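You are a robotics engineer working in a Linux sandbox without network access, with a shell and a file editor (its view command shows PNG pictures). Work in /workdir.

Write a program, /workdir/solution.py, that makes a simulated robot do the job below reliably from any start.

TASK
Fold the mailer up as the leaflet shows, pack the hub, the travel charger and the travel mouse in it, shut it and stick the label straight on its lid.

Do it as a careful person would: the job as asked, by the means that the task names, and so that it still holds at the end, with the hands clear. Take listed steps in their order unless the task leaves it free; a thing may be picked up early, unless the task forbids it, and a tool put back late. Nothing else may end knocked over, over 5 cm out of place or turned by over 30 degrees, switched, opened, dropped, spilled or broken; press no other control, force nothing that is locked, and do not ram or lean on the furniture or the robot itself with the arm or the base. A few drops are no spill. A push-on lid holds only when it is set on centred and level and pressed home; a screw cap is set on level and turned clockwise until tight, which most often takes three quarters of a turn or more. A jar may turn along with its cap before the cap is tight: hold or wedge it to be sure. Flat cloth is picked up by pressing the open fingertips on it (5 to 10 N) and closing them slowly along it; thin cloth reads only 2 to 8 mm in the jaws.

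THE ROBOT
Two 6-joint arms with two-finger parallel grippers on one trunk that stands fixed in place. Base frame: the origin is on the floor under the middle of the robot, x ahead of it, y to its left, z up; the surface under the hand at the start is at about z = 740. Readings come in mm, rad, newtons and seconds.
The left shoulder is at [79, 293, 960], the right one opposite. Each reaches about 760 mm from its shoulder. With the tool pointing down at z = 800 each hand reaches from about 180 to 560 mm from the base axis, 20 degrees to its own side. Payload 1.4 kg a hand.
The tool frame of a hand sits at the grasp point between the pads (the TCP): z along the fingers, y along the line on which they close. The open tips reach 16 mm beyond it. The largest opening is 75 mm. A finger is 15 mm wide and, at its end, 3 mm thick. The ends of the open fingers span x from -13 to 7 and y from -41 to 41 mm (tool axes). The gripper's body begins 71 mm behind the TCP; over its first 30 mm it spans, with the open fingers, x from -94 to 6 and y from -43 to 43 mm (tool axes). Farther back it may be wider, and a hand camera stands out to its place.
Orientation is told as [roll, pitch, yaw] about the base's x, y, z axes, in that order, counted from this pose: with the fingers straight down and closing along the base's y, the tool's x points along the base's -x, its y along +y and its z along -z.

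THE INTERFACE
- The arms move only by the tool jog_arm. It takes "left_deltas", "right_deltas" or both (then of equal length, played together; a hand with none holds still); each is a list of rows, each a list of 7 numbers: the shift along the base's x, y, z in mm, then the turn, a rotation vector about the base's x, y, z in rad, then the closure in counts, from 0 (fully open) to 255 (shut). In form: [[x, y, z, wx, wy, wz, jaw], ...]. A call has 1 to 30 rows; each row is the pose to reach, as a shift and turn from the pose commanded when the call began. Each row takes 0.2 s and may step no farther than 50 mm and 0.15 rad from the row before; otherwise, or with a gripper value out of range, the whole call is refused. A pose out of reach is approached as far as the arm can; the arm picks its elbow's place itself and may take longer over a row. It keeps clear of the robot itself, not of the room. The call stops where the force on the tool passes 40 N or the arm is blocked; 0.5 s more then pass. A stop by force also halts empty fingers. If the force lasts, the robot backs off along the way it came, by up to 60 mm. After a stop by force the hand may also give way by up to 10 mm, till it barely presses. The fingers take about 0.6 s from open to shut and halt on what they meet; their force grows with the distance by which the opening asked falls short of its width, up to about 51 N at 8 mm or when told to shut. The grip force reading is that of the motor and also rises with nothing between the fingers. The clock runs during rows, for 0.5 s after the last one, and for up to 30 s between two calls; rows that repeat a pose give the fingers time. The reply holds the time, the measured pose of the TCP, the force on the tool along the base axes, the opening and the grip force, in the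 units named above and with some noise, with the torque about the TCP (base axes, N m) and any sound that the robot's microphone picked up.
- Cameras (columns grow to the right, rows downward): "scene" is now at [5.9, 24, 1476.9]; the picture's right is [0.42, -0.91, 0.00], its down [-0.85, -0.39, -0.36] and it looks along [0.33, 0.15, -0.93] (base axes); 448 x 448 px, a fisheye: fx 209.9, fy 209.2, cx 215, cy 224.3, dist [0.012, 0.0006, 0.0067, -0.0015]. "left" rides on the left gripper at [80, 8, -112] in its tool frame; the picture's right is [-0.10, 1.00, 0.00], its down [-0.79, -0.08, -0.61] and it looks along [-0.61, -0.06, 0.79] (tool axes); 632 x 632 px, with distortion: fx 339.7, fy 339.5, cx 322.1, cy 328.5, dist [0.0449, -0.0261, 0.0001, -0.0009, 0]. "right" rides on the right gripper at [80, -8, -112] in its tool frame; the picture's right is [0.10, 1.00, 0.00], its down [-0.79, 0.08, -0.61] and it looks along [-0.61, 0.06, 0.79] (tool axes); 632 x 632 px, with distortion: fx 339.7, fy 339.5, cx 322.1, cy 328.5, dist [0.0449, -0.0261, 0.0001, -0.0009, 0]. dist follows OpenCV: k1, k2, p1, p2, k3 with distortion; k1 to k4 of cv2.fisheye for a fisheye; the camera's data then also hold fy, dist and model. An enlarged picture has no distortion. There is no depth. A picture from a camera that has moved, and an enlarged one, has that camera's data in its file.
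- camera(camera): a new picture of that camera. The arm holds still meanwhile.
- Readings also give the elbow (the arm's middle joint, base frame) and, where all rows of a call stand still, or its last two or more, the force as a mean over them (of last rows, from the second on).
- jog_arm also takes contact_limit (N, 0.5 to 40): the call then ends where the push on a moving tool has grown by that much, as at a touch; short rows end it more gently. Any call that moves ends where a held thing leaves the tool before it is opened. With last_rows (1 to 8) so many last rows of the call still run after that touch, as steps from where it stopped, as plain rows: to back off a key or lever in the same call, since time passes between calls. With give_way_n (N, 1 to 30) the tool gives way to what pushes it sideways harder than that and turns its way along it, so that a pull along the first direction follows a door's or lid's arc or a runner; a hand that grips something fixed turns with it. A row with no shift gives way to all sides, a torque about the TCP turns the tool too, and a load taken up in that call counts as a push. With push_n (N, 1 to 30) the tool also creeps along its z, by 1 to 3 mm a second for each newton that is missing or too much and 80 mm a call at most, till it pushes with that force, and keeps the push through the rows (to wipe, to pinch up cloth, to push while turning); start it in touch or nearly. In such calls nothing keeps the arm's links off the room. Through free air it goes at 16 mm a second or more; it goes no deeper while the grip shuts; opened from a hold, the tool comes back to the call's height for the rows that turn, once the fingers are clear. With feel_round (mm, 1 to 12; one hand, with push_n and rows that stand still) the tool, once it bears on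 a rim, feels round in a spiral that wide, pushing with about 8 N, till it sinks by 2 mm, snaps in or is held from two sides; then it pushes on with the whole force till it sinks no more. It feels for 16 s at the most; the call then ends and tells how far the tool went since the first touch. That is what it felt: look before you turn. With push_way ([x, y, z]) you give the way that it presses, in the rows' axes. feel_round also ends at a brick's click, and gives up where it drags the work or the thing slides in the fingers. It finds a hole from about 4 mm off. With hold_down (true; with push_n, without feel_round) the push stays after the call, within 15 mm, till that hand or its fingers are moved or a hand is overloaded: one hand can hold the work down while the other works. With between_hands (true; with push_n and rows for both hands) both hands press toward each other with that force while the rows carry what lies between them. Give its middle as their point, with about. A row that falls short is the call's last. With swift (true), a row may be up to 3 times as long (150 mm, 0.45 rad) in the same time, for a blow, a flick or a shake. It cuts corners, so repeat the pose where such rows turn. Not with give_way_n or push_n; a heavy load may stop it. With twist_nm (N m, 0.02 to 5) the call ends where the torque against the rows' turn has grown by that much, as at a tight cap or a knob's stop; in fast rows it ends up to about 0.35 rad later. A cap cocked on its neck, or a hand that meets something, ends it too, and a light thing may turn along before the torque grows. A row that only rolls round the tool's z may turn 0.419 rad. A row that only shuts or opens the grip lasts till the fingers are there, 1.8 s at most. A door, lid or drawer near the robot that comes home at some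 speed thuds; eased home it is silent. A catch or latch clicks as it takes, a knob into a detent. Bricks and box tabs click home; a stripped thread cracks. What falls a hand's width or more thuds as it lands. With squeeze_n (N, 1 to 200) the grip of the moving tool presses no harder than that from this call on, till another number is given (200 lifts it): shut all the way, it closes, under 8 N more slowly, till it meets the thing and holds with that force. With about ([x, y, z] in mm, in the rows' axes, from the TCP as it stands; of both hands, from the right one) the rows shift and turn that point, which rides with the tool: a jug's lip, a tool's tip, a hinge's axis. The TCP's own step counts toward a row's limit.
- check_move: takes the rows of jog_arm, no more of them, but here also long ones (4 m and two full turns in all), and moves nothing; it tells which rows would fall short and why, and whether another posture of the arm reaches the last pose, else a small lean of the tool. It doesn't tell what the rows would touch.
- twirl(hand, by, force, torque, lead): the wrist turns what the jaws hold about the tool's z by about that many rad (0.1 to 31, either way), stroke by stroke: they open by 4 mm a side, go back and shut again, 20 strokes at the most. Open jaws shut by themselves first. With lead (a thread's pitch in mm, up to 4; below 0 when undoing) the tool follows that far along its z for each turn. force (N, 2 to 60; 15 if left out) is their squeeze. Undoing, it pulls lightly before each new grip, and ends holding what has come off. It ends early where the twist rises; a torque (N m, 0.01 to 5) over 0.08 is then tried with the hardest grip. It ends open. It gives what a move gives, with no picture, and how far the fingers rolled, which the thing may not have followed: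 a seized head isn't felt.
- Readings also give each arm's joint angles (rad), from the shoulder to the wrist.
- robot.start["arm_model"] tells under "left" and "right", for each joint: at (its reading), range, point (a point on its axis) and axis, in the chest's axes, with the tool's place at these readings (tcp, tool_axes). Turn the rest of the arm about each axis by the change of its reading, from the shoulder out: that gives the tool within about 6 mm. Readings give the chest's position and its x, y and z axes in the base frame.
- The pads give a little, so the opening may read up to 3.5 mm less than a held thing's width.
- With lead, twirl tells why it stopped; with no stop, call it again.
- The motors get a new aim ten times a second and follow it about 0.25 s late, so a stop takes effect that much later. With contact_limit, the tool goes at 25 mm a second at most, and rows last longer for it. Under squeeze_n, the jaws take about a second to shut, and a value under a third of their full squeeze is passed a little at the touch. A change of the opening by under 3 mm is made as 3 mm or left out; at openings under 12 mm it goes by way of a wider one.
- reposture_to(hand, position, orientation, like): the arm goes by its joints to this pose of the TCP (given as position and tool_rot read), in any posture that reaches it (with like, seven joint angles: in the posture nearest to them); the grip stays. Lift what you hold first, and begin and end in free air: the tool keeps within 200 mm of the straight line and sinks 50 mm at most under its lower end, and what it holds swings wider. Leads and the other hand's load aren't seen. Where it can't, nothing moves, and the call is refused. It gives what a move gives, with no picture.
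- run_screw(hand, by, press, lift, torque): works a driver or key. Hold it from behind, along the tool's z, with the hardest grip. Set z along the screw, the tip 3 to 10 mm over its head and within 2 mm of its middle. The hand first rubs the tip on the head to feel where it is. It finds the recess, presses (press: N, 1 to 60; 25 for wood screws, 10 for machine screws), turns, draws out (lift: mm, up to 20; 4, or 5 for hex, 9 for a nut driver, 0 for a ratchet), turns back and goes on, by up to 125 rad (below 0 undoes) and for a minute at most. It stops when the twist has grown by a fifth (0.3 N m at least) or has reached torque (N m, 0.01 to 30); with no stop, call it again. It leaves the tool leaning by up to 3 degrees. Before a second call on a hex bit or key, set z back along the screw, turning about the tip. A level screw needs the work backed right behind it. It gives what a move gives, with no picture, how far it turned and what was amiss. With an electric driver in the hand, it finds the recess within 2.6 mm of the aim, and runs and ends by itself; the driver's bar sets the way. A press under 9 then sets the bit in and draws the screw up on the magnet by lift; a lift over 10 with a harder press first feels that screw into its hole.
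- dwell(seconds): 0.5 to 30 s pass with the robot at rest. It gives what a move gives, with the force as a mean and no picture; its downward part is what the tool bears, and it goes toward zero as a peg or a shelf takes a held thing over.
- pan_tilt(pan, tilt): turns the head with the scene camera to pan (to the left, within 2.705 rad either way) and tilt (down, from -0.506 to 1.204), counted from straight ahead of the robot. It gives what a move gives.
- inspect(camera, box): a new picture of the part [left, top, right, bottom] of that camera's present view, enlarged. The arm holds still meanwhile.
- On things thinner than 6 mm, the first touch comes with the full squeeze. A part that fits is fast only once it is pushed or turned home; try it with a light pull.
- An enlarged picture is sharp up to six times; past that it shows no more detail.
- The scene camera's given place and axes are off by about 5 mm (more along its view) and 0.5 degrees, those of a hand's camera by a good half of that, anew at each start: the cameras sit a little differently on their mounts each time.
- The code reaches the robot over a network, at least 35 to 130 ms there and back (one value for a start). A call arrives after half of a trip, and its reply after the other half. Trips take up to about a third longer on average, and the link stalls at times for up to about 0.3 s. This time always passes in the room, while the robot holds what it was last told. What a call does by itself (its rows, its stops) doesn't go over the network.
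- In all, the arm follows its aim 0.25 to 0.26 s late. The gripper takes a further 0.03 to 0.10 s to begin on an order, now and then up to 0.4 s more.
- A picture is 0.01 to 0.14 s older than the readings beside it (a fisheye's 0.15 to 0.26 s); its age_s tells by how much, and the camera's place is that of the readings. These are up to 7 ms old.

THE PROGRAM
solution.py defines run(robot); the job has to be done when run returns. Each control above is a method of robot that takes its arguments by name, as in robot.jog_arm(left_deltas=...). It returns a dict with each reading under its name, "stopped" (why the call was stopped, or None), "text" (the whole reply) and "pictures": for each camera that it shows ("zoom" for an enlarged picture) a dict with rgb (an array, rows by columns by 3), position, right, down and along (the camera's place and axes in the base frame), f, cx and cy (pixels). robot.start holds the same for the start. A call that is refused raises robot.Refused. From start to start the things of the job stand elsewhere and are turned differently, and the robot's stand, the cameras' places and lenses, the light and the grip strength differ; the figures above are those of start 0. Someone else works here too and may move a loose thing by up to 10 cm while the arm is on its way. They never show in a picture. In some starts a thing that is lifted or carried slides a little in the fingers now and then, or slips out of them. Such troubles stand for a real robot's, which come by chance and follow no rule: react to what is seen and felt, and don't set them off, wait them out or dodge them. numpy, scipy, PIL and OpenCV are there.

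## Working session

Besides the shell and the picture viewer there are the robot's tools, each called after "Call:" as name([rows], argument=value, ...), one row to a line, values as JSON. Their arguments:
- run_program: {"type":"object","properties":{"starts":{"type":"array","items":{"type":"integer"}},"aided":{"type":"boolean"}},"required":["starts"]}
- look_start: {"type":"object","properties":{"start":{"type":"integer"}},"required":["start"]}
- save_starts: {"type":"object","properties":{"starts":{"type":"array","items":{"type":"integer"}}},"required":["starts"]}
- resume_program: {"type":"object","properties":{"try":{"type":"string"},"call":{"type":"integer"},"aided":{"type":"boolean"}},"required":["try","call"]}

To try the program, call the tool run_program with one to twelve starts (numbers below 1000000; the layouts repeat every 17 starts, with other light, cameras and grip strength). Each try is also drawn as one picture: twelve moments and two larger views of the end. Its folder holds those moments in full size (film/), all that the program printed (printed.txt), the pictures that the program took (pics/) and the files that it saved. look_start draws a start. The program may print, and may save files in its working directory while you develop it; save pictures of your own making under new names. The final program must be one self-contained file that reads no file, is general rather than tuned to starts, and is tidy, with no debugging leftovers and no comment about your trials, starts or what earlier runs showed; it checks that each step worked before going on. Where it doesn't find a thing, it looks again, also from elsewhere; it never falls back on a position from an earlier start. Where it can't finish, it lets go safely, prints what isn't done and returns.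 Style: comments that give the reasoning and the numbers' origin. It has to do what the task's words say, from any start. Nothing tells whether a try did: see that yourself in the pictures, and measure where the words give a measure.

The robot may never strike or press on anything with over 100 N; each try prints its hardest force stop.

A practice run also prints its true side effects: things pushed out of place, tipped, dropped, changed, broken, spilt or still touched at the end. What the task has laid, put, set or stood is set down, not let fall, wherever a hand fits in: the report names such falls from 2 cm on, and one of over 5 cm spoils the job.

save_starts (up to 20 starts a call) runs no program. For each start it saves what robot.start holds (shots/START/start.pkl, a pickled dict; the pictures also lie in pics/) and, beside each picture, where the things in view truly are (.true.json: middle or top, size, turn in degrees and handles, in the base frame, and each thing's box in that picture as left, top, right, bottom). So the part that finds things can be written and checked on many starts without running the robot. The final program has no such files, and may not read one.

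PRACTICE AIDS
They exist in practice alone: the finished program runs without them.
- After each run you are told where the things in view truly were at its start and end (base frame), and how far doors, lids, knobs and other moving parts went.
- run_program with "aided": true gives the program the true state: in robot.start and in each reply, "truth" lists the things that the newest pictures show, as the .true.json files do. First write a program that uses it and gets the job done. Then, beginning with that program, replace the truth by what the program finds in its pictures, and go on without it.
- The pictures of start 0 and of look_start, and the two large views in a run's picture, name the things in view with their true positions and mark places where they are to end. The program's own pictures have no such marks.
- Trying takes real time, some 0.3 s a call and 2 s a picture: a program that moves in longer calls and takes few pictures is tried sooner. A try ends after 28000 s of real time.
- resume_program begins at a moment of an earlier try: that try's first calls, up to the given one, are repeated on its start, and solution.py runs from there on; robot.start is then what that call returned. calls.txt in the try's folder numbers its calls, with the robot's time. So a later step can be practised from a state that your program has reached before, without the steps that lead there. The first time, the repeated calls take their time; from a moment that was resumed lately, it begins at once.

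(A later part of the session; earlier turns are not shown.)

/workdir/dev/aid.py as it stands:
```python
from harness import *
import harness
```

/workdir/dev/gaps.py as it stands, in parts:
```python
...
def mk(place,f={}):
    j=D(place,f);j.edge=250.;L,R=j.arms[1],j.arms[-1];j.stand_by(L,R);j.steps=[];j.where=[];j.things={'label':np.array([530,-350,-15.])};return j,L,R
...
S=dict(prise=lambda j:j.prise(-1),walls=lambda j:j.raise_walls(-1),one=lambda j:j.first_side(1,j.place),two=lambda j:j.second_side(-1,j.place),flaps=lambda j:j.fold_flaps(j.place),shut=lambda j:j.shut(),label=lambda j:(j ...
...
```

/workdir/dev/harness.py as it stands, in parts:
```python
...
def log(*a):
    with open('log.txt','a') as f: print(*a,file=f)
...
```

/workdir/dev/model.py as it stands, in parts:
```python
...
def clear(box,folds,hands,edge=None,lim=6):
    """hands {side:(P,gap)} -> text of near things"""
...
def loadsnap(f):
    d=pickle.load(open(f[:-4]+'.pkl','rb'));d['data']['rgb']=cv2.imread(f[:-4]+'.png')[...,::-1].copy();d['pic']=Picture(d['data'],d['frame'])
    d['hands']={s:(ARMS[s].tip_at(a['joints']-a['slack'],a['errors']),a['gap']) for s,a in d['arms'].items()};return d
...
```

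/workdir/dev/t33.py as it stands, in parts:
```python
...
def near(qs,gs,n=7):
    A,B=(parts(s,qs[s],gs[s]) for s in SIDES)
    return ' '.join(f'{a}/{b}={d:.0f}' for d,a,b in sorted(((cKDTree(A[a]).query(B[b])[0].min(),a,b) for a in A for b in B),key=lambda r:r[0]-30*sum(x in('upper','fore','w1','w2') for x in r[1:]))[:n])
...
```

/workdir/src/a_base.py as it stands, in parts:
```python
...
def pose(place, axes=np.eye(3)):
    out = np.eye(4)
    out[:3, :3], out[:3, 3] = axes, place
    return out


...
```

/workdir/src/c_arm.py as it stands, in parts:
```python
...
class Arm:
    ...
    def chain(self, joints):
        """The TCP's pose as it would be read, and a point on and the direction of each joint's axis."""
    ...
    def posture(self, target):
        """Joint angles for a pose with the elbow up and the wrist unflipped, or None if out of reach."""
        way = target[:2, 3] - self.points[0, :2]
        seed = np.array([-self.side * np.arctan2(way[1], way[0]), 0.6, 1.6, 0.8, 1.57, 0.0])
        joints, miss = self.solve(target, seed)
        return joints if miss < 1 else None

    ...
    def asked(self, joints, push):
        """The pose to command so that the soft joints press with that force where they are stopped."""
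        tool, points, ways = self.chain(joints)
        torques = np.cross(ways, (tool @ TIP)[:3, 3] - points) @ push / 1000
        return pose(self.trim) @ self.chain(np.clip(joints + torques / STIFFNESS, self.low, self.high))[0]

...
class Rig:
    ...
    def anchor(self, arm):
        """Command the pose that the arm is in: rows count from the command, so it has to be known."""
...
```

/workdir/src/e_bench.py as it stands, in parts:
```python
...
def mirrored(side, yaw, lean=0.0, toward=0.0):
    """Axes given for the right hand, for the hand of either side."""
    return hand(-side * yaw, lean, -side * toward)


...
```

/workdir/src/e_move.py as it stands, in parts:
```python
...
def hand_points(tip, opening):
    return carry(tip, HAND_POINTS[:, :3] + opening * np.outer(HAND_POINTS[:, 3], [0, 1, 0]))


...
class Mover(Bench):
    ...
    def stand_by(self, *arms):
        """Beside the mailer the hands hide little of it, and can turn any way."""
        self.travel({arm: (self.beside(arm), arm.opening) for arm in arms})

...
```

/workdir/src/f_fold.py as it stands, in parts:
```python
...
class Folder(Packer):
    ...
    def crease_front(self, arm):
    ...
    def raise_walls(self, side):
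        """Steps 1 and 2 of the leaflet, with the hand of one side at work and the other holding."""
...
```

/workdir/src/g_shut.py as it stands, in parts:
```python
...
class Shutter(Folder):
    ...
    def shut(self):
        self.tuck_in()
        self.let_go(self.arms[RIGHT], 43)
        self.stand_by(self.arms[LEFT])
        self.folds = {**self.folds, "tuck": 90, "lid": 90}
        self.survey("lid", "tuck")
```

```bash
cd /workdir && cat dev/t33.py; cat solution.py; cat dev/gaps.py; cat dev/ed.py; cat dev/logs.sh
```

```text
from dry import *
def parts(s,q,gap):
    T,p,_=ARMS[s].chain(q);C={k:v[::2] for k,v in clouds(s,T@TIP,gap).items()}
    C.update(upper=np.linspace(p[1],p[2],20),fore=np.linspace(p[2],p[3],20),w1=np.linspace(p[3],p[4],8),w2=np.linspace(p[4],p[5],8));return C
def near(qs,gs,n=7):
    A,B=(parts(s,qs[s],gs[s]) for s in SIDES)
    return ' '.join(f'{a}/{b}={d:.0f}' for d,a,b in sorted(((cKDTree(A[a]).query(B[b])[0].min(),a,b) for a in A for b in B),key=lambda r:r[0]-30*sum(x in('upper','fore','w1','w2') for x in r[1:]))[:n])
if __name__=='__main__':
  for f in ['080_start2','081_start1','082_start3','082_start5','082_start8']:
    d=loadsnap(glob.glob(f'/workdir/runs/{f}/snaps/*exc.png')[0]);print(f,near({s:d['arms'][s]['joints'] for s in SIDES},{s:d['arms'][s]['gap'] for s in SIDES}),[round(np.degrees(ARMS[s].leeway(d['arms'][s]['joints']))) for s in SIDES])
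import sys;sys.path.insert(0,'/workdir/dev')
from aid import *
def run(robot):
    j=Job(robot);rng=np.random.default_rng(0);out=[];L,R=j.arms[1],j.arms[-1]
    for a in(L,R): j.anchor(a);a.errors=a.errors*0
    j.place=np.array([355,0,0.]);j.stand_by(L,R)
    for gap in(75,0):
        j.play({a:a.along([a.aim]*4,opening=gap) for a in(L,R)});n=0
        while n<330:
            P={s:pose([rng.uniform(280,460),s*rng.uniform(0,200),rng.uniform(745,920)],mirrored(s,rng.uniform(-90,110),rng.uniform(0,55),rng.uniform(-20,130))) for s in SIDES}
            if P[1][1,3]-P[-1][1,3]<170: continue
            m=rng.choice(SIDES);E=pose(P[-m][:3,3]+rng.normal(0,50,3)-m*np.array([0,60,0]),P[m][:3,:3])
            if any(q is None or a.leeway(q)<.1 for a,p in[(L,P[1]),(R,P[-1]),(j.arms[m],E)] for q in[a.posture(p)]): continue
            n+=1
            t=robot.check_move(**{a.name+'_deltas':[a.row(p@invert(TIP),gap) for p in(P[a.side],E if a.side==m else P[a.side])] for a in(L,R)})['text']
            k=re.search(r'row 2: the arm would meet the other arm; short by ([\d.]+) mm',t)
            if k and 'row 1' not in t and 'rows 1' not in t:
                P[m]=pose(float(k[1])*unit((P[m]-E)[:3,3]))@E;out.append(({s:j.arms[s].posture(P[s]) for s in SIDES},gap,m))
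    pickle.dump(out,open('/workdir/dev/meet.pkl','wb'));print(len(out))
from dry import *
D=make(Job)
def mk(place,f={}):
    j=D(place,f);j.edge=250.;L,R=j.arms[1],j.arms[-1];j.stand_by(L,R);j.steps=[];j.where=[];j.things={'label':np.array([530,-350,-15.])};return j,L,R
def rep(j,tag,lim=50):
    m={};pl={}
    for (qs,gaps,box,f),w in zip(j.steps,j.where):
        m[w]=min(m.get(w,999),arm_gap(qs,gaps))
        pl[w]=min(pl.get(w,999),*[off_plate(ARMS[k].chain(qs[k])[0],gaps[k]) for k in SIDES])
    print(tag,'GAP',*[f'{w}={v:.0f}' for w,v in m.items() if v<lim],'PLATE',*[f'{w}={v:.0f}' for w,v in pl.items() if v<30],'LEE %.0f'%np.degrees(min(ARMS[k].leeway(s[0][k]) for s in j.steps for k in SIDES)))
S=dict(prise=lambda j:j.prise(-1),walls=lambda j:j.raise_walls(-1),one=lambda j:j.first_side(1,j.place),two=lambda j:j.second_side(-1,j.place),flaps=lambda j:j.fold_flaps(j.place),shut=lambda j:j.shut(),label=lambda j:(j.peel((1,0,50)),j.lay((1,0,50))))
if __name__=='__main__':
    for n in sys.argv[1:] or S:
        for p in [(288 if n=='prise' else 355,-10,0)]:
            j,L,R=mk(p);S[n](j);rep(j,n)
def sub(p,a,b,n=1):
    p='/workdir/src/'+p+'.py' if '/' not in p else p
    s=open(p).read();assert a in s,(p,a);open(p,'w').write(s.replace(a,b) if n==0 else s.replace(a,b,n))
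def redef(p,name,new):
    """replace a whole def (method or function)"""
    import re
    p='/workdir/src/'+p+'.py';s=open(p).read();m=re.search(r'^( *)def '+name+r'\(.*\n(?:(?:\1 +.*)?\n)*',s,re.M);assert m,name
    body=m[0].rstrip('\n');open(p,'w').write(s[:m.start()]+new.strip('\n')+(m[0][len(body):] if new.strip() else '')+s[m.end():])
#!/bin/bash
# logs.sh RUN [grep pattern]
cd /workdir; for r in $(ls -dv runs/$1*); do echo "== $r"; cat $r/log.txt | grep -v CHECKPOINT | grep -E "${2:-.}" | if [ -n "$Q" ]; then sed -E 's/ ([LR][FB]e|[LR][iot])=[-0-9]+//g'; else cat; fi | tr -s ' ' | cut -c1-${W:-230} | tail -${T:-1000}; done; date
```

```bash
cd /workdir/dev && cat dry.py | head -60; grep -n "def clouds" -A22 model.py; cat > t34.py <<'E'
from t33 import *
M=pickle.load(open('meet.pkl','rb'))
print(len(M))
import collections
for qs,gap,m in M[:12]+M[-12:]: print(gap,m,near(qs,{1:gap,-1:gap},4))
a=ARMS[1];print(a.points,a.axes,a.tool,a.zero)
E
python3 t34.py
```

```text
"""kinematic dry run of the job code with clearance checks"""
import harness
from model import *
def links(side,q):
    p=ARMS[side].chain(q)[1]
    return np.array([*np.linspace(p[2],p[3],7),(p[3]+p[4])/2,p[4]]),np.array([36]*6+[42,40,42.])
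def arm_gap(qs,gaps):
    C={s:np.vstack([v[::3] for v in clouds(s,ARMS[s].tip_at(qs[s]),gaps[s]).values()]) for s in SIDES};S={s:links(s,qs[s]) for s in SIDES}
    T={s:cKDTree(C[s]) for s in SIDES}
    d=[T[1].query(C[-1])[0].min()]+[(T[-s].query(S[s][0])[0]-S[s][1]).min() for s in SIDES]
    d.append((np.linalg.norm(S[1][0][:,None]-S[-1][0],axis=-1)-S[1][1][:,None]-S[-1][1]).min())
    return min(d)
def where():
    f=sys._getframe()
    while f and (f.f_code.co_name in('where','play','move','lead','stroke','hop','hold','travel','rise') or '/src/' not in f.f_code.co_filename): f=f.f_back
    return f'{f.f_code.co_name}:{f.f_lineno}' if f else ''
def make(cls):
    class Dry(cls):
        edge=250.
        def __init__(s,place,folds={}):
            class R: start=START;n=0;truth=[]
            cls.__init__(s,R());s.place=np.array(place,float);s.folds=dict(folds);s.steps=[];s.where=[]
            for a in s.arms.values(): a.joints=a.goal=a.posture(pose([330,a.side*200,900],hand()))
        def play(s,plans,**o):
            for i in range(max(map(len,plans.values()))):
                for a,p in plans.items(): a.goal,a.push,a.opening=p[min(i,len(p)-1)];a.joints=a.goal;a.gap=a.opening
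                s.where.append(where());s.steps.append(({k:a.goal for k,a in s.arms.items()},{k:a.opening for k,a in s.arms.items()},s.box,dict(s.folds)))
            return 'click click'
        def settle(s,*a):pass
        def rest(s,*a):pass
        def survey(s,*a,**k):pass
        def expect(s,*a): pass
        def allows(s,*a): return True
        def sight(s,*a): return 0
        def holds(s,*a): return True
        def report(s,tag,skip=(),lim=3):
            m={}
            def put(k,v,i):
                if v<m.get(k,(1e9,))[0]: m[k]=(v,i)
            last={}
            for i,(qs,gaps,box,folds) in enumerate(s.steps):
                put('ARMS',arm_gap(qs,gaps)-40,i);fr=panel_frames(box,folds)
                for k in SIDES:
                    if last.get(k) is qs[k]: continue
                    last[k]=qs[k];t='L' if k>0 else 'R'
                    mm=np.minimum(qs[k]-ARMS[k].low,ARMS[k].high-qs[k]);put(f'{t}j{mm.argmin()+1}',np.degrees(mm.min())-8,i)
                    w=ARMS[k].chain(qs[k])[1];put(t+'reach',515-np.linalg.norm(w[3]-w[1])-20,i)
                    p=np.vstack(list(clouds(k,ARMS[k].tip_at(qs[k]),gaps[k]).values()))
                    put(t+'PLATE',np.maximum(p[:,0]-158,np.maximum(p[:,2]-855,790-p[:,2])).min()-25,i)
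                    put(t+'/table',p[:,2].min()-TABLE_Z,i)
                    for n,F in fr.items():
                        if n not in skip and carry(F,np.r_[PANELS[n][3].mean(0),0])[2]>TABLE_Z+3:
                            d,_,d2,_=pdist(F,n,p);put(f'{t}/{pname(n)}',d.min() if d.min()>-1.2 else d2[d<0].min(),i)
            add={'ARMS':40,'PLATE':25,'reach':20}
            print(tag,f'({len(s.steps)} steps):',' '.join(f"{k}={v+add.get(k.lstrip('LR'),8 if k[1]=='j' else 0):.0f}@{i}" for k,(v,i) in m.items() if v<lim));s.old=s.steps;s.steps=[]
        def pic(s,i,folds=None,**kw):
            qs,gaps,box,f=s.old[i];return draw(box,{**f,**(folds or {})},{k:(ARMS[k].tip_at(qs[k]),gaps[k]) for k in SIDES},text=str(i),**kw)
    return Dry
harness.state=lambda *a:None
harness.snap=lambda *a,**k:None
24:def clouds(side,P,gap):
25-    return {**{'f+' if s>0 else 'f-':carry(P,FP[s]+[0,s*gap/2,0]) for s in(1,-1)},**{k:carry(P,v) for k,v in BP[side].items()}}
26-def pname(n): return n if isinstance(n,str) else ('L' if n[1]>0 else 'R')+n[0].replace('front ','F').replace('back ','B')
27-def pdist(F,name,pts):
28-    c=PANELS[name][3];q=carry(invert(F),pts);e=unit(np.roll(c,-1,0)-c);n=np.c_[e[:,1],-e[:,0]]
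29-    d2=(q[:,:2]@n.T-(c*n).sum(1)).max(1);dz=abs(q[:,2]-CARD/2)-CARD/2
30-    return np.where((d2>0)&(dz>0),np.hypot(d2,dz),np.maximum(d2,dz)),q,d2,dz
31-START=pickle.load(open('/workdir/shots/1/start.pkl','rb'));ARMS={s:Arm(START,s) for s in SIDES}
32-def clear(box,folds,hands,edge=None,lim=6):
33-    """hands {side:(P,gap)} -> text of near things"""
34-    fr=panel_frames(box,folds);o=[];C={s:clouds(s,*h) for s,h in hands.items()}
35-    for s,cl in C.items():
36-        t='L' if s>0 else 'R';q=ARMS[s].posture(hands[s][0])
37-        if q is None:o.append(t+':NOREACH')
38-        else:
39-            m=np.minimum(q-ARMS[s].low,ARMS[s].high-q)
40-            if m.min()<.15:o.append(f'{t}:j{m.argmin()+1} {m.min():.2f}')
41-        for k,p in cl.items():
42-            for n,F in fr.items():
43-                d,qq,d2,dz=pdist(F,n,p)
44-                if d.min()<lim:
45-                    i=d.argmin()
46-                    if d[i]<-1.2: o.append(f'{t}{k}/{pname(n)} CUT{-d2[d<0].min():.0f}')
423
75 -1 rail/f+=0 f-/f+=0 rail/rail=1 motor/f+=1
75 -1 w2/f+=25 f-/f+=0 rail/f+=0 motor/f+=1
75 1 f-/f-=0 f-/rail=1 f-/w1=52 f-/w2=52
75 -1 f-/w2=23 f-/f-=0 f+/f+=0 f-/rail=0
75 1 f-/w2=22 f+/f+=0 f-/motor=0 f-/stalk=1
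75 -1 f-/w2=29 f-/rail=1 f-/motor=1 f-/plug=5
75 1 rail/f+=0 motor/f+=1 w2/f+=32 rail/rail=4
75 -1 w2/f+=28 motor/f+=1 plug/f+=2 f-/f+=4
75 -1 cam/f+=0 stalk/f+=1 j6/f+=2 cam/rail=8
75 1 f-/f-=0 stalk/f+=0 rail/f-=1 cam/f+=1
75 1 rail/f+=0 f-/rail=1 motor/f+=1 rail/rail=1
75 1 f+/w2=28 f-/rail=0 f+/plug=0 f+/rail=1
0 -1 f-/w2=13 f+/w2=25 rail/w2=29 f+/f+=0
0 -1 w2/f+=62 j6/f+=35 motor/f+=36 j6/rail=37
0 -1 rail/f+=0 rail/f-=8 f-/f+=9 motor/rail=9
0 1 f-/rail=1 f+/rail=1 f+/w2=32 f-/w2=32
0 1 rail/rail=0 f-/rail=3 rail/f+=8 motor/rail=8
0 -1 rail/plug=8 f-/f-=16 f-/plug=18 rail/rail=18
0 1 rail/f+=3 rail/rail=9 f-/f+=10 stalk/cam=11
0 -1 f-/rail=0 f+/rail=1 rail/rail=7 f+/f+=12
0 -1 j6/cam=14 motor/cam=18 w2/cam=51 f+/f+=21
0 1 f+/rail=1 f-/motor=1 f-/rail=1 f-/stalk=1
0 -1 w2/cam=20 motor/stalk=1 rail/stalk=1 motor/cam=1
0 -1 rail/rail=1 f-/rail=6 rail/f+=20 f+/rail=24
[[  60.   299.9  919.2]
 [  77.9  291.   960.1]
 [ 109.5  275.2 1221.7]
 [ 335.3  162.8 1224.2]
 [ 371.1  144.9 1150.5]
 [ 336.1  162.5 1114.9]] [[ 0.   0.  -1. ]
 [ 0.4  0.9  0. ]
 [ 0.4  0.9  0. ]
 [ 0.4  0.9  0. ]
 [ 0.9 -0.4  0. ]
 [-0.   0.   1. ]] [[ -1.    0.    0.  293.2]
 [  0.    1.   -0.  162.6]
 [ -0.   -0.   -1.  983.6]
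 [  0.    0.    0.    1. ]] [0.5 0.1 1.7 1.3 1.6 0.5]
```

```bash
cd /workdir/dev && for r in 080_start2 081_start1 082_start0 082_start3 082_start5 082_start8; do echo == $r; grep -E "reach|EXC" ../runs/$r/log.txt | cut -c1-330; done; python3 t33.py; sed -n 1,23p model.py
```

```text
== 080_start2
   # 194 right hand out of reach, approached as far as the arm can: row 1 (row 1: the arm would meet the other arm; short by 10.0 mm and 0.052 rad)
EXC Stuck('a move ended early: out of reach') [('sol', 4), ('har', 141), ('i_j', 56), ('f_f', 52), ('f_f', 35), ('c_a', 228), ('c_a', 222)]
== 081_start1
   # 202 left hand out of reach, approached as far as the arm can: row 12 (row 12: the arm would meet the other arm; short by 8.0 mm and 0.0 rad)
EXC Stuck('a move ended early: out of reach') [('sol', 4), ('har', 141), ('i_j', 61), ('f_f', 135), ('f_f', 80), ('f_f', 40), ('c_a', 228), ('c_a', 222)]
== 082_start0
   # 136 right hand out of reach, approached as far as the arm can: row 5 (row 5: the arm would meet the robot's body; short by 8.0 mm and 0.0 rad)
EXC Stuck('a move ended early: out of reach') [('sol', 4), ('har', 145), ('i_j', 47), ('e_m', 206), ('e_m', 195), ('c_a', 222)]
== 082_start3
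   # 179 left hand out of reach, approached as far as the arm can: row 17 (row 17: the arm would meet the other arm; short by 9.0 mm and 0.017 rad)
EXC Stuck('a move ended early: out of reach') [('sol', 4), ('har', 145), ('i_j', 60), ('e_m', 206), ('e_m', 180), ('e_m', 57), ('c_a', 222)]
== 082_start5
   # 242 right hand out of reach, approached as far as the arm can: row 11 (row 11: the arm would meet the other arm; short by 12.0 mm and 0.0 rad)
EXC Stuck('a move ended early: out of reach') [('sol', 4), ('har', 145), ('i_j', 61), ('f_f', 136), ('f_f', 81), ('f_f', 40), ('c_a', 228), ('c_a', 222)]
== 082_start8
   # 206 right hand out of reach, approached as far as the arm can: row 12 (row 12: the arm would meet the other arm; short by 13.0 mm and 0.0 rad)
EXC Stuck('a move ended early: out of reach') [('sol', 4), ('har', 145), ('i_j', 61), ('f_f', 136), ('f_f', 81), ('f_f', 40), ('c_a', 228), ('c_a', 222)]
080_start2 fore/w1=99 fore/w2=99 rail/f-=57 motor/f-=59 w2/f-=89 w1/w1=120 w1/w2=120 [56, 36]
081_start1 f+/fore=122 w1/fore=155 w2/fore=155 rail/fore=128 w1/upper=161 w2/upper=161 plug/fore=131 [44, 28]
082_start3 f-/plug=9 rail/plug=17 plug/w1=49 plug/w2=49 f-/w2=52 rail/rail=25 f-/rail=27 [57, 39]
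082_start5 upper/w1=122 upper/w2=122 fore/w1=124 fore/w2=124 upper/j6=124 fore/j6=127 fore/plug=129 [24, 31]
082_start8 fore/w1=150 fore/w2=150 upper/w1=156 upper/w2=156 fore/f-=127 fore/rail=132 fore/plug=133 [25, 41]
"""design-time geometry: hand shape, clearances, drawings"""
import sys;sys.path.insert(0,'/workdir/dev')
from harness import *
from scipy.spatial import ConvexHull,cKDTree
import functools
def boxv(x0,x1,y0,y1,z0,z1): return np.array([[x,y,z] for x in(x0,x1) for y in(y0,y1) for z in(z0,z1)],float)
def cyl(c,r,z0,z1): return np.array([[c[0]+r*cos(a),c[1]+r*sin(a),z] for a in range(0,360,30) for z in(z0,z1)])
SECT=[(0,-5,3),(-26,-30,9.5),(-47,-52,19),(-66,-93,24),(-82,-93,24)]
def finger(s):
    return [np.array([[x,s*y,z] for z,x0,t in (a,b) for x in(x0,6) for y in(0,t)],float) for a,b in zip(SECT,SECT[1:])]
def body(side):
    return {'rail':boxv(-82,-3,-43,43,-102,-82),'motor':cyl((-44,0),30,-165,-100),'plug':boxv(-92,-70,-12,12,-135,-108),'cam':boxv(72,102,8*side-12,8*side+12,-154,-124),
            'stalk':np.r_[boxv(-20,-19,-4,4,-135,-125),boxv(75,76,8*side-4,8*side+4,-144,-134)],'j6':cyl((-44,0),34,-235,-165)}
def surf(v,d):
    h=ConvexHull(v);o=[v]
    for t in h.simplices:
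        a,b,c=v[t];n=int(max(np.linalg.norm(b-a),np.linalg.norm(c-a),np.linalg.norm(c-b))/d)+1
        i,k=np.mgrid[:n+1,:n+1];m=i+k<=n;o.append(a+np.outer(i[m],b-a)/n+np.outer(k[m],c-a)/n)
    p=np.vstack(o);return p[np.unique((p/(d*.7)).round(),axis=0,return_index=True)[1]]
FP={s:np.vstack([surf(v,d) for v,d in zip(finger(s),(1.5,2.5,3,4))]) for s in(1,-1)}
BP={s:{k:surf(v,5) for k,v in body(s).items()} for s in(1,-1)}
def pieces(side,P,gap):
    return [carry(P,v+[0,s*gap/2,0]) for s in(1,-1) for v in finger(s)]+[carry(P,v) for v in body(side).values()]
```

```bash
cd /workdir/dev && cat > t34.py <<'E'
from t33 import *
M=pickle.load(open('meet.pkl','rb'))
for s in SIDES: ARMS[s].errors=ARMS[s].errors*0
SB={s:ARMS[s].posture(pose([310,s*210,850],mirrored(s,0,25,90))) for s in SIDES}
for qs,gap,m in M[:10]+M[-10:]:
    print(gap,m,near({m:qs[m],-m:SB[-m]},{1:gap,-1:gap},4))
E
python3 t34.py; grep -c . ../runs/084*/calls.txt; sed -n 20,26p ../runs/084*/calls.txt | cut -c1-400
```

```text
75 -1 f-/f+=147 rail/f+=170 f-/rail=174 rail/rail=195
75 -1 f-/f+=91 f-/rail=115 rail/f+=124 f-/f-=141
75 1 f+/f+=153 f-/f+=162 rail/f+=171 f+/rail=178
75 -1 f-/f+=94 rail/f+=124 f-/f-=126 f-/cam=127
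75 1 f-/f+=1 rail/f+=1 f-/rail=1 rail/rail=4
75 -1 f-/f+=44 f-/rail=63 f-/cam=66 f-/stalk=75
75 1 cam/f+=84 stalk/f+=109 f-/f+=112 cam/rail=124
75 -1 f-/f+=84 rail/f+=104 f-/rail=109 motor/f+=124
75 -1 f-/f+=75 f-/w1=114 f-/w2=114 f-/rail=91
75 1 f-/f+=100 rail/f+=139 f-/rail=145 cam/f+=147
0 -1 rail/cam=182 f-/cam=188 f-/f+=189 f-/f-=191
0 1 f-/f+=121 f+/f+=121 f+/rail=123 f-/rail=124
0 1 rail/rail=175 w1/rail=211 w2/rail=211 rail/f+=183
0 -1 f-/f+=197 f+/f+=200 f-/f-=202 f+/f-=205
0 1 rail/rail=192 rail/f+=198 f-/rail=209 f-/f+=212
0 -1 rail/rail=189 rail/f+=202 f-/rail=204 rail/motor=208
0 -1 rail/cam=177 f-/cam=188 motor/cam=197 rail/stalk=203
0 1 f-/cam=57 f+/rail=59 f+/cam=60 f+/f+=61
0 -1 f-/f+=129 f-/f-=131 f+/f+=135 rail/f+=136
0 -1 rail/rail=261 f-/rail=268 rail/f+=279 rail/motor=282
665
20 6.2 s check_move
21 6.3 s check_move
22 6.4 s check_move
23 6.5 s check_move
24 6.5 s check_move
25 6.7 s check_move
26 6.8 s check_move
```

```bash
cd /workdir/dev && cat > t34.py <<'E'
from t33 import *
from gaps import mk
for p,side in [((346,87,-5),-1),((351,-13,-7),-1)]:
    j,L,R=mk(p);j.crease_front(j.arms[side])
    for i,((qs,gs,box,f),w) in enumerate(zip(j.steps,j.where)):
        if w.endswith(':81') or w.endswith(':80') or w.endswith(':79')or w.endswith(':82'): print(i,w,near(qs,gs,4))
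E
python3 t34.py | cut -c1-150; grep -n "max(0, 6 - back" ../src/f_fold.py; for r in 082_start5 082_start8 081_start1; do tail -7 ../runs/$r/log.txt | cut -c1-200; done
```

```text
22 crease_front:79 rail/f+=199 f-/f+=202 f+/f+=222 rail/rail=224
23 crease_front:79 rail/f+=185 f-/f+=191 rail/rail=209 f+/f+=212
24 crease_front:79 rail/f+=174 f-/f+=184 rail/rail=196 motor/f+=204
25 crease_front:79 rail/f+=168 f-/f+=180 rail/rail=188 motor/f+=196
26 crease_front:79 rail/f+=165 f-/f+=178 rail/f-=180 f-/f-=182
27 crease_front:79 rail/f-=163 rail/f+=164 f-/f-=168 rail/rail=176
28 crease_front:79 rail/f-=149 f-/f-=155 rail/rail=166 rail/f+=167
29 crease_front:79 rail/f-=136 f-/f-=145 rail/rail=156 fore/w1=217
30 crease_front:79 rail/f-=127 fore/w1=199 fore/w2=199 f-/f-=141
31 crease_front:79 fore/w1=182 fore/w2=182 rail/f-=125 upper/w1=190
32 crease_front:79 fore/w1=168 fore/w2=168 upper/w1=172 upper/w2=172
33 crease_front:79 upper/w1=155 upper/w2=155 fore/w1=157 fore/w2=157
34 crease_front:79 upper/w1=140 upper/w2=140 fore/w1=148 fore/w2=148
35 crease_front:79 upper/w1=125 upper/w2=125 fore/w1=143 fore/w2=143
36 crease_front:79 upper/w1=132 upper/w2=132 upper/j6=126 fore/w1=160
37 crease_front:79 upper/w1=140 upper/w2=140 upper/j6=130 upper/fore=166
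38 crease_front:79 upper/w1=150 upper/w2=150 upper/j6=135 upper/fore=169
39 crease_front:81 upper/w1=153 upper/w2=153 upper/j6=135 upper/fore=169
40 crease_front:81 upper/w1=144 upper/w2=144 upper/j6=131 upper/fore=167
41 crease_front:81 upper/w1=136 upper/w2=136 upper/j6=128 upper/fore=167
42 crease_front:81 upper/w1=131 upper/w2=131 upper/j6=127 fore/w1=162
43 crease_front:81 upper/w1=127 upper/w2=127 fore/w1=153 fore/w2=153
44 crease_front:81 upper/w1=124 upper/w2=124 fore/w1=144 fore/w2=144
45 crease_front:81 upper/w1=121 upper/w2=121 fore/w1=136 fore/w2=136
46 crease_front:81 upper/w1=119 upper/w2=119 fore/w1=129 fore/w2=129
47 crease_front:81 upper/w1=117 upper/w2=117 fore/w1=123 fore/w2=123
48 crease_front:81 upper/w1=116 upper/w2=116 fore/w1=118 fore/w2=118
49 crease_front:81 fore/w1=114 fore/w2=114 upper/w1=114 upper/w2=114
50 crease_front:81 fore/w1=111 fore/w2=111 upper/w1=113 upper/w2=113
22 crease_front:79 rail/f+=194 f-/f+=197 f+/f+=217 rail/rail=218
23 crease_front:79 rail/f+=179 f-/f+=185 rail/rail=202 f+/f+=206
24 crease_front:79 rail/f+=168 f-/f+=178 rail/rail=190 f-/rail=198
25 crease_front:79 rail/f+=164 f-/f+=175 rail/rail=182 f-/f-=189
26 crease_front:79 rail/f+=161 rail/f-=169 f-/f-=171 f-/f+=174
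27 crease_front:79 rail/f-=152 f-/f-=158 rail/f+=162 rail/rail=168
28 crease_front:79 rail/f-=139 f-/f-=145 rail/rail=156 f-/rail=166
29 crease_front:79 rail/f-=127 f-/f-=138 rail/rail=148 motor/f-=155
30 crease_front:79 rail/f-=122 f-/f-=138 motor/f-=145 rail/rail=146
31 crease_front:79 rail/f-=123 fore/w1=195 fore/w2=195 f-/f-=140
32 crease_front:79 fore/w1=181 fore/w2=181 rail/f-=126 upper/w1=191
33 crease_front:79 fore/w1=169 fore/w2=169 upper/w1=174 upper/w2=174
34 crease_front:79 fore/w1=160 fore/w2=160 upper/w1=160 upper/w2=160
35 crease_front:79 upper/w1=168 upper/w2=168 fore/w1=169 fore/w2=169
36 crease_front:79 upper/w1=178 upper/w2=178 fore/w1=182 fore/w2=182
37 crease_front:79 upper/w1=189 upper/w2=189 fore/w1=197 fore/w2=197
38 crease_front:81 upper/w1=187 upper/w2=187 fore/w1=192 fore/w2=192
39 crease_front:81 upper/w1=180 upper/w2=180 fore/w1=183 fore/w2=183
40 crease_front:81 upper/w1=173 upper/w2=173 fore/w1=176 fore/w2=176
41 crease_front:81 upper/w1=169 upper/w2=169 fore/w1=170 fore/w2=170
42 crease_front:81 upper/w1=165 upper/w2=165 fore/w1=165 fore/w2=165
43 crease_front:81 fore/w1=161 fore/w2=161 upper/w1=162 upper/w2=162
44 crease_front:81 fore/w1=158 fore/w2=158 upper/w1=158 upper/w2=158
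45 crease_front:81 fore/w1=155 fore/w2=155 upper/w1=156 upper/w2=156
46 crease_front:81 fore/w1=153 fore/w2=153 upper/w1=155 upper/w2=155
47 crease_front:81 fore/w1=150 fore/w2=150 upper/w1=155 upper/w2=155
48 crease_front:81 fore/w1=149 fore/w2=149 fore/f-=122 upper/w1=157
49 crease_front:81 fore/f-=117 fore/w1=149 fore/w2=149 fore/rail=123
81:        self.lead(arm, out, axes, [(at(WALL - max(0, 6 - back / 7), back, 0) + depth * down, 22, opening) for back, depth, opening in
[235] dragged [334.5  88.5  -5. ] [335.  90.  -5.]
[241] under: box 346,87,755 h-5 TILT 14 B=14 F~13 Lo=2 Ro=2 | r off [-2.5 -0.  -1.1] F [0 1 0] g72.0
   # 242 right hand out of reach, approached as far as the arm can: row 11 (row 11: the arm would meet the other arm; short by 12.0 mm and 0.0 rad)
EXC Stuck('a move ended early: out of reach') [('sol', 4), ('har', 145), ('i_j', 61), ('f_f', 136), ('f_f', 81), ('f_f', 40), ('c_a', 228), ('c_a', 222)]
[247] exc: box 365,86,787 h-5 TILT 49 B=47 F=4 Lo=1 Ro=1 lid=3
[247] exc: box 365,86,787 h-5 TILT 49 B=47 F=4 Lo=1 Ro=1 lid=3 | l off [0.4 0.7 0.2] F [0 1 4] g0.0 | r off [-0.5  0.3  0.2] F [ 0  0 -1] g23.4
[array([93. , 27.9,  6.7]), array([-29.2, -41.7, 119.7])]
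[199] dragged [347.5 -10.5  -6.8] [355. -10.  -5.]
[205] under: box 351,-13,754 h-7 TILT 13 B=13 F~13 Lo=2 Ro=2 | r off [0.2 0.3 3. ] F [0 0 1] g72.0
   # 206 right hand out of reach, approached as far as the arm can: row 12 (row 12: the arm would meet the other arm; short by 13.0 mm and 0.0 rad)
EXC Stuck('a move ended early: out of reach') [('sol', 4), ('har', 145), ('i_j', 61), ('f_f', 136), ('f_f', 81), ('f_f', 40), ('c_a', 228), ('c_a', 222)]
[211] exc: box 376,-16,793 h-7 TILT 58 B=54 F=4 Lo=1 Ro=1 lid=4
[211] exc: box 376,-16,793 h-7 TILT 58 B=54 F=4 Lo=1 Ro=1 lid=4 | l off [0.5 0.7 0.2] F [4 1 6] g0.0 | r off [-0.3  0.3  0.1] F [ 0  1 -1] g20.6
[array([93.7, 27.6,  6.5]), array([-12.6, -42.3, 130. ])]
[195] dragged [370.5  -1.    4.2] [375.   0.   5.]
[201] under: box 369,5,754 h5 TILT 13 B=13 F~13 Lo=2 Ro=2 | l off [-0.1 -0.1 -0.2] F [-1  0  1] g71.8
   # 202 left hand out of reach, approached as far as the arm can: row 12 (row 12: the arm would meet the other arm; short by 8.0 mm and 0.0 rad)
EXC Stuck('a move ended early: out of reach') [('sol', 4), ('har', 141), ('i_j', 61), ('f_f', 135), ('f_f', 80), ('f_f', 40), ('c_a', 228), ('c_a', 222)]
[207] exc: box 394,7,790 h5 TILT 59 B=58 F=4 Lo=1 Ro=1
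[207] exc: box 394,7,790 h5 TILT 59 B=58 F=4 Lo=1 Ro=1 | l off [-0.3 -0.4  0.1] F [-1  0  0] g19.8 | r off [ 0.5 -0.7  0.2] F [ 6 -2  6] g0.0
[array([-10.7,  41.5, 132.7]), array([ 94.8, -29.2,   5.2])]
```

```bash
cd /workdir/dev && cat > t34.py <<'E'
from t33 import *
from gaps import mk,S
def pts(s,q,g):
    T,p,_=ARMS[s].chain(q);return np.r_[hand_points(T@TIP,g),p[3:5]],np.r_[np.linspace(p[1],p[2],6),np.linspace(p[2],p[3],6)[1:-1]]
def two(qs,gs):
    P={s:pts(s,qs[s],gs[s]) for s in SIDES}
    d=lambda a,b:cKDTree(a).query(b)[0].min()
    return min(d(P[s][0],P[-s][1]) for s in SIDES),d(P[1][0],P[-1][0]),d(P[1][0][-2:],P[-1][0][-2:])
if __name__=='__main__':
  for f in ['080_start2','081_start1','082_start3','082_start5','082_start8']:
    d=loadsnap(glob.glob(f'/workdir/runs/{f}/snaps/*exc.png')[0]);print(f,np.round(two({s:d['arms'][s]['joints'] for s in SIDES},{s:d['arms'][s]['gap'] for s in SIDES})))
  for n in S:
    for p in [(288 if n=='prise' else 355,-10,0),(238 if n=='prise' else 345,70,-5)]:
        j,L,R=mk(p)
        if p[0]==238: j.edge=200
        try: S[n](j)
        except Stuck as e: print(n,p,e)
        m={}
        for (qs,gs,box,f),w in zip(j.steps,j.where): m[w]=np.minimum(m.get(w,999),two(qs,gs))
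        print(n,p,*[f'{w}={v.round()}' for w,v in m.items() if v[0]<150 or v[1]<40 or v[2]<140])
E
python3 t34.py | cut -c1-700
```

```text
080_start2 [100.  54. 120.]
081_start1 [122. 131. 260.]
082_start3 [132.  12.  97.]
082_start5 [121. 138. 273.]
082_start8 [128. 132. 256.]
prise (288, -10, 0)
prise (238, 70, -5)
walls (355, -10, 0) crease_front:81=[131. 122. 238.] crease_front:83=[141. 134. 248.] crease_front:86=[116.  66. 150.] crease_front:88=[114.  48. 144.] crease_front:92=[117.  44. 144.] crease_front:95=[121.  48. 148.] raise_lid:101=[102.  51. 180.] raise_lid:108=[112.  58. 158.] raise_lid:110=[125.  92. 156.] raise_lid:113=[125.  72. 153.]
walls (345, 70, -5) crease_front:79=[130. 125. 268.] crease_front:81=[107. 123. 255.] crease_front:83=[111. 135. 266.] crease_front:86=[102.  66. 162.] crease_front:88=[100.  49. 155.] crease_front:92=[101.  45. 155.] crease_front:95=[103.  49. 161.] raise_lid:101=[ 96.  52. 194.] raise_lid:108=[105.  58. 172.] raise_lid:110=[106.  93. 170.] raise_lid:113=[106.  72. 165.]
one (355, -10, 0)
one (345, 70, -5) the right hand can't reach [406. -14. 782.]
one (345, 70, -5)
two (355, -10, 0)
two (345, 70, -5)
flaps (355, -10, 0)
flaps (345, 70, -5)
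shut (355, -10, 0) tuck_in:56=[116. 105. 255.] tuck_in:60=[116.  78. 226.] tuck_in:61=[102.  62. 223.] tuck_in:64=[131.  37. 184.] tuck_in:68=[131.  37. 184.]
shut (345, 70, -5) the left hand can't reach [446. 252. 830.]
shut (345, 70, -5)Traceback (most recent call last):
  File "/workdir/dev/t34.py", line 16, in <module>
    try: S[n](j)
         ~~~~^^^
  File "/workdir/dev/gaps.py", line 11, in <lambda>
    S=dict(prise=lambda j:j.prise(-1),walls=lambda j:j.raise_walls(-1),one=lambda j:j.first_side(1,j.place),two=lambda j:j.second_side(-1,j.place),flaps=lambda j:j.fold_flaps(j.place),shut=lambda j:j.shut(),label=lambda j:(j.peel((1,0,50)),j.lay((1,0,50))))
                                                                                                                                                                                                                                                ~~~~~^^^^^^^^^^
  File "/workdir/src/h_label.py", line 68, in lay
    self.straighten(arm, goal)
    ~~~~~~~~~~~~~~~^^^^^^^^^^^
  File "/workdir/src/h_label.py", line 74, in straighten
    place, seen = self.label_on_lid()
                  ~~~~~~~~~~~~~~~~~^^
  File "/workdir/src/h_label.py", line 45, in label_on_lid
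    picture = self.look(carry(self.box, grid([-90, 90], [-130, 130], LID_Z)).reshape(-1, 3))
  File "/workdir/src/c_arm.py", line 250, in look
    at = self.head.pixels(points)
         ^^^^^^^^^^^^^^^^
AttributeError: 'NoneType' object has no attribute 'pixels'
```

```bash
cd /workdir/dev && cat > t35.py <<'E'
from t34 import *
def two(qs,gs):
    P={s:pts(s,qs[s],gs[s]) for s in SIDES}
    d=lambda a,b:cKDTree(a).query(b)[0].min()
    low=HAND_POINTS[:,2]>-110
    return min(d(P[s][0][:-2][low],P[-s][1]) for s in SIDES),min(d(P[s][0][:-2][~low],P[-s][1]) for s in SIDES),min(d(P[s][0][-2:],P[-s][1]) for s in SIDES),d(P[1][0],P[-1][0])
if __name__=='__main__':
  for f in ['080_start2','081_start1','082_start3','082_start5','082_start8']:
    d=loadsnap(glob.glob(f'/workdir/runs/{f}/snaps/*exc.png')[0]);print(f,np.round(two({s:d['arms'][s]['joints'] for s in SIDES},{s:d['arms'][s]['gap'] for s in SIDES})))
  for n in ['walls','shut']:
    for p in [(355,-10,0)]:
        j,L,R=mk(p)
        S[n](j)
        m={}
        for (qs,gs,box,f),w in zip(j.steps,j.where): m[w]=np.minimum(m.get(w,999),two(qs,gs))
        print(n,p,*[f'{w}={v.round()}' for w,v in m.items() if v[:3].min()<150 or v[3]<40])
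E
python3 t35.py | cut -c1-900
```

```text
080_start2 [129. 101. 100.  54.]
081_start1 [122. 130. 155. 131.]
082_start3 [166. 132. 151.  12.]
082_start5 [134. 121. 124. 138.]
082_start8 [128. 131. 150. 132.]
walls (355, -10, 0) crease_front:81=[131. 136. 162. 122.] crease_front:83=[141. 142. 165. 134.] crease_front:86=[146. 116. 140.  66.] crease_front:88=[171. 114. 135.  48.] crease_front:92=[173. 117. 136.  44.] crease_front:95=[164. 121. 137.  48.] raise_lid:101=[102. 117. 140.  51.] raise_lid:108=[112. 125. 132.  58.] raise_lid:110=[145. 125. 132.  92.] raise_lid:113=[145. 125. 132.  72.]
shut (355, -10, 0) tuck_in:56=[116. 160. 224. 105.] tuck_in:60=[116. 144. 178.  78.] tuck_in:61=[102. 139. 178.  62.] tuck_in:64=[131. 140. 165.  37.] tuck_in:68=[131. 140. 165.  37.]
```

```bash
cd /workdir && cat > solution.py <<'E'
import sys;sys.path.insert(0,'/workdir/dev')
from aid import *
def steps_of(j,step,place):
    twin=copy.copy(j);out=[]
    twin.place,twin.arms=np.array(place,float),{s:copy.copy(a) for s,a in j.arms.items()}
    def play(plans,**_):
        f=sys._getframe()
        while f and (f.f_code.co_name in('play','move','lead','stroke','hop','hold','travel','rise') or '/src/' not in f.f_code.co_filename): f=f.f_back
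        for i in range(max(map(len,plans.values()))):
            for a,p in plans.items(): a.goal,a.push,a.opening=p[min(i,len(p)-1)];a.joints=a.goal
            out.append((f'{f.f_code.co_name}:{f.f_lineno}',{s:(a.asked(a.goal,a.push),a.opening,a.goal) for s,a in twin.arms.items()}))
        return 'click click'
    twin.play=play;twin.settle=twin.rest=twin.survey=twin.expect=twin.straighten=twin.sight=lambda *_:True
    twin.stand_by(*twin.arms.values());out.clear()
    try: step(twin)
    except Stuck as e: log('  stuck',e)
    return out
def run(robot):
    j=Job(robot);L,R=j.arms[1],j.arms[-1];j.edge=250.;data=[]
    for a in(L,R): j.anchor(a)
    j.place=np.array([355,0,0.]);j.stand_by(L,R)
    for name,step,places in [('wallsR',lambda t:t.raise_walls(-1),[(351,-13,-7),(346,87,-5),(355,-10,0),(385,-10,0),(355,-70,0),(355,-10,8)]),('shut',lambda t:t.shut(),[(355,-10,0),(345,30,0),(345,-60,0),(365,-10,-10)])]:
        for p in places:
            S=steps_of(j,step,p);log(name,p,len(S))
            for k in range(0,len(S),30):
                t=robot.check_move(**{a.name+'_deltas':[a.row(*s[1][a.side][:2]) for s in S[k:k+30]] for a in(L,R)})['text']
                data.append((S[k:k+30],t))
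                if 'short' in t: log('   ',[(S[k+int(r)-1][0],k+int(r)-1,w[-9:],mm) for r,w,mm in re.findall(r'row (\d+): ([^;]*); short by ([\d.]+)',t)],len(t))
    pickle.dump(data,open('/workdir/dev/meet2.pkl','wb'))
E
```

```text
(no output)
```

Call:
run_program(starts=[1])

```text
start 1: the program ran to its end; ended at 11 s after 67 calls; force stops 0; side effects: none; picture: runs/085_start1/film.png
truly, at the start (base frame, mm): mailer middle [419.0, 37.0, 741.0], turned -91.0 degrees; hub middle [558.0, 265.0, 748.0], turned -106.0 degrees; mailer inside top [423.0, 37.0, 743.0], turned -91.0 degrees; travel charger middle [346.0, -248.0, 751.0], turned -26.0 degrees; travel mouse middle [473.0, 427.0, 752.0], turned -119.0 degrees; label middle [657.0, -173.0, 815.0], turned -52.0 degrees; mailer right front ear middle [333.0, -86.0, 741.0], turned to -0.0 degrees (shut 90.0, open 0.0); mailer right wall top middle [416.0, -127.0, 741.0], turned to 0.0 degrees (shut 90.0, open 0.0); mailer right outer wall middle [417.0, -95.0, 741.0], turned to -0.0 degrees (shut 90.0, open 0.0); mailer right inner wall middle [416.0, -158.0, 741.0], turned to 0.0 degrees (shut 90.0, open 0.0); mailer left front ear middle [337.0, 163.0, 741.0], turned to -0.0 degrees (shut 90.0, open 0.0); mailer front wall middle [334.0, 39.0, 741.0], turned to 0.0 degrees (shut 90.0, open 0.0); mailer left outer wall middle [421.0, 169.0, 741.0], turned to -0.0 degrees (shut 90.0, open 0.0); mailer left wall top middle [421.0, 201.0, 741.0], turned to 0.0 degrees (shut 90.0, open 0.0); mailer left inner wall middle [421.0, 232.0, 741.0], turned to 0.0 degrees (shut 90.0, open 0.0); mailer right back ear middle [500.0, -89.0, 741.0], turned to 0.0 degrees (shut 90.0,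 open 0.0)
truly, at the end (base frame, mm): mailer middle [419.0, 37.0, 741.0], turned -91.0 degrees; hub middle [558.0, 265.0, 748.0], turned -106.0 degrees; mailer inside top [423.0, 37.0, 743.0], turned -91.0 degrees; travel charger middle [346.0, -248.0, 751.0], turned -26.0 degrees; travel mouse middle [473.0, 427.0, 752.0], turned -119.0 degrees; label middle [657.0, -173.0, 815.0], turned -52.0 degrees; mailer left front ear middle [337.0, 163.0, 741.0], turned to -0.0 degrees (shut 90.0, open 0.0); mailer left inner wall middle [421.0, 232.0, 741.0], turned to 0.0 degrees (shut 90.0, open 0.0); mailer left wall top middle [421.0, 201.0, 741.0], turned to 0.0 degrees (shut 90.0, open 0.0); mailer right inner wall middle [416.0, -158.0, 741.0], turned to 0.0 degrees (shut 90.0, open 0.0); mailer left outer wall middle [421.0, 169.0, 741.0], turned to -0.0 degrees (shut 90.0, open 0.0); mailer right front ear middle [333.0, -86.0, 741.0], turned to -0.0 degrees (shut 90.0, open 0.0); mailer right wall top middle [416.0, -127.0, 741.0], turned to 0.0 degrees (shut 90.0, open 0.0); mailer right outer wall middle [417.0, -95.0, 741.0], turned to -0.0 degrees (shut 90.0, open 0.0); mailer front wall middle [334.0, 39.0, 741.0], turned to 0.0 degrees (shut 90.0, open 0.0); mailer left back ear middle [504.0, 161.0, 741.0], turned to 0.0 degrees (shut 90.0, open 0.0)
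truly, parts that move: mailer right front ear turns from 90 (shut) to 0 (open) degrees: -0 at the start, -0 to -0 on the way, -0 at the end; mailer right wall top turns from 90 (shut) to 0 (open) degrees: 0 at the start, 0 to 0 on the way, 0 at the end; mailer right outer wall turns from 90 (shut) to 0 (open) degrees: -0 at the start, -0 to -0 on the way, -0 at the end; mailer right inner wall turns from 90 (shut) to 0 (open) degrees: 0 at the start, 0 to 0 on the way, 0 at the end; mailer left front ear turns from 90 (shut) to 0 (open) degrees: -0 at the start, -0 to -0 on the way, -0 at the end; mailer front wall turns from 90 (shut) to 0 (open) degrees: 0 at the start, 0 to 0 on the way, 0 at the end; mailer left outer wall turns from 90 (shut) to 0 (open) degrees: -0 at the start, -0 to -0 on the way, -0 at the end; mailer left wall top turns from 90 (shut) to 0 (open) degrees: 0 at the start, 0 to 0 on the way, 0 at the end
```

```bash
cd /workdir && W=400 dev/logs.sh 085; python3 -c "
import pickle
D=pickle.load(open('dev/meet2.pkl','rb'))
print([t for s,t in D if 'short' in t][0][:700])"
```

```text
== runs/085_start1
wallsR (351, -13, -7) 242
 [('crease_front:81', 49, 'other arm', '12.0')] 158
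wallsR (346, 87, -5) 242
 [('crease_front:81', 48, 'other arm', '14.0')] 202
 [('raise_lid:101', 105, 'other arm', '7.0')] 197
 [('raise_lid:110', 120, 'other arm', '6.0')] 174
wallsR (355, -10, 0) 242
wallsR (385, -10, 0) 244
wallsR (355, -70, 0) 242
 stuck the right hand can't reach [ 514. -126. 907.]
wallsR (355, -10, 8) 206
shut (355, -10, 0) 106
shut (345, 30, 0) 106
shut (345, -60, 0) 105
 stuck the left hand can't reach [482. 162. 830.]
shut (365, -10, -10) 0
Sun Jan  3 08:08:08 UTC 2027
right hand would fall short: row 20 (row 20: the arm would meet the other arm; short by 12.0 mm and 0.0 rad; another posture of the arm reaches the last pose)
```

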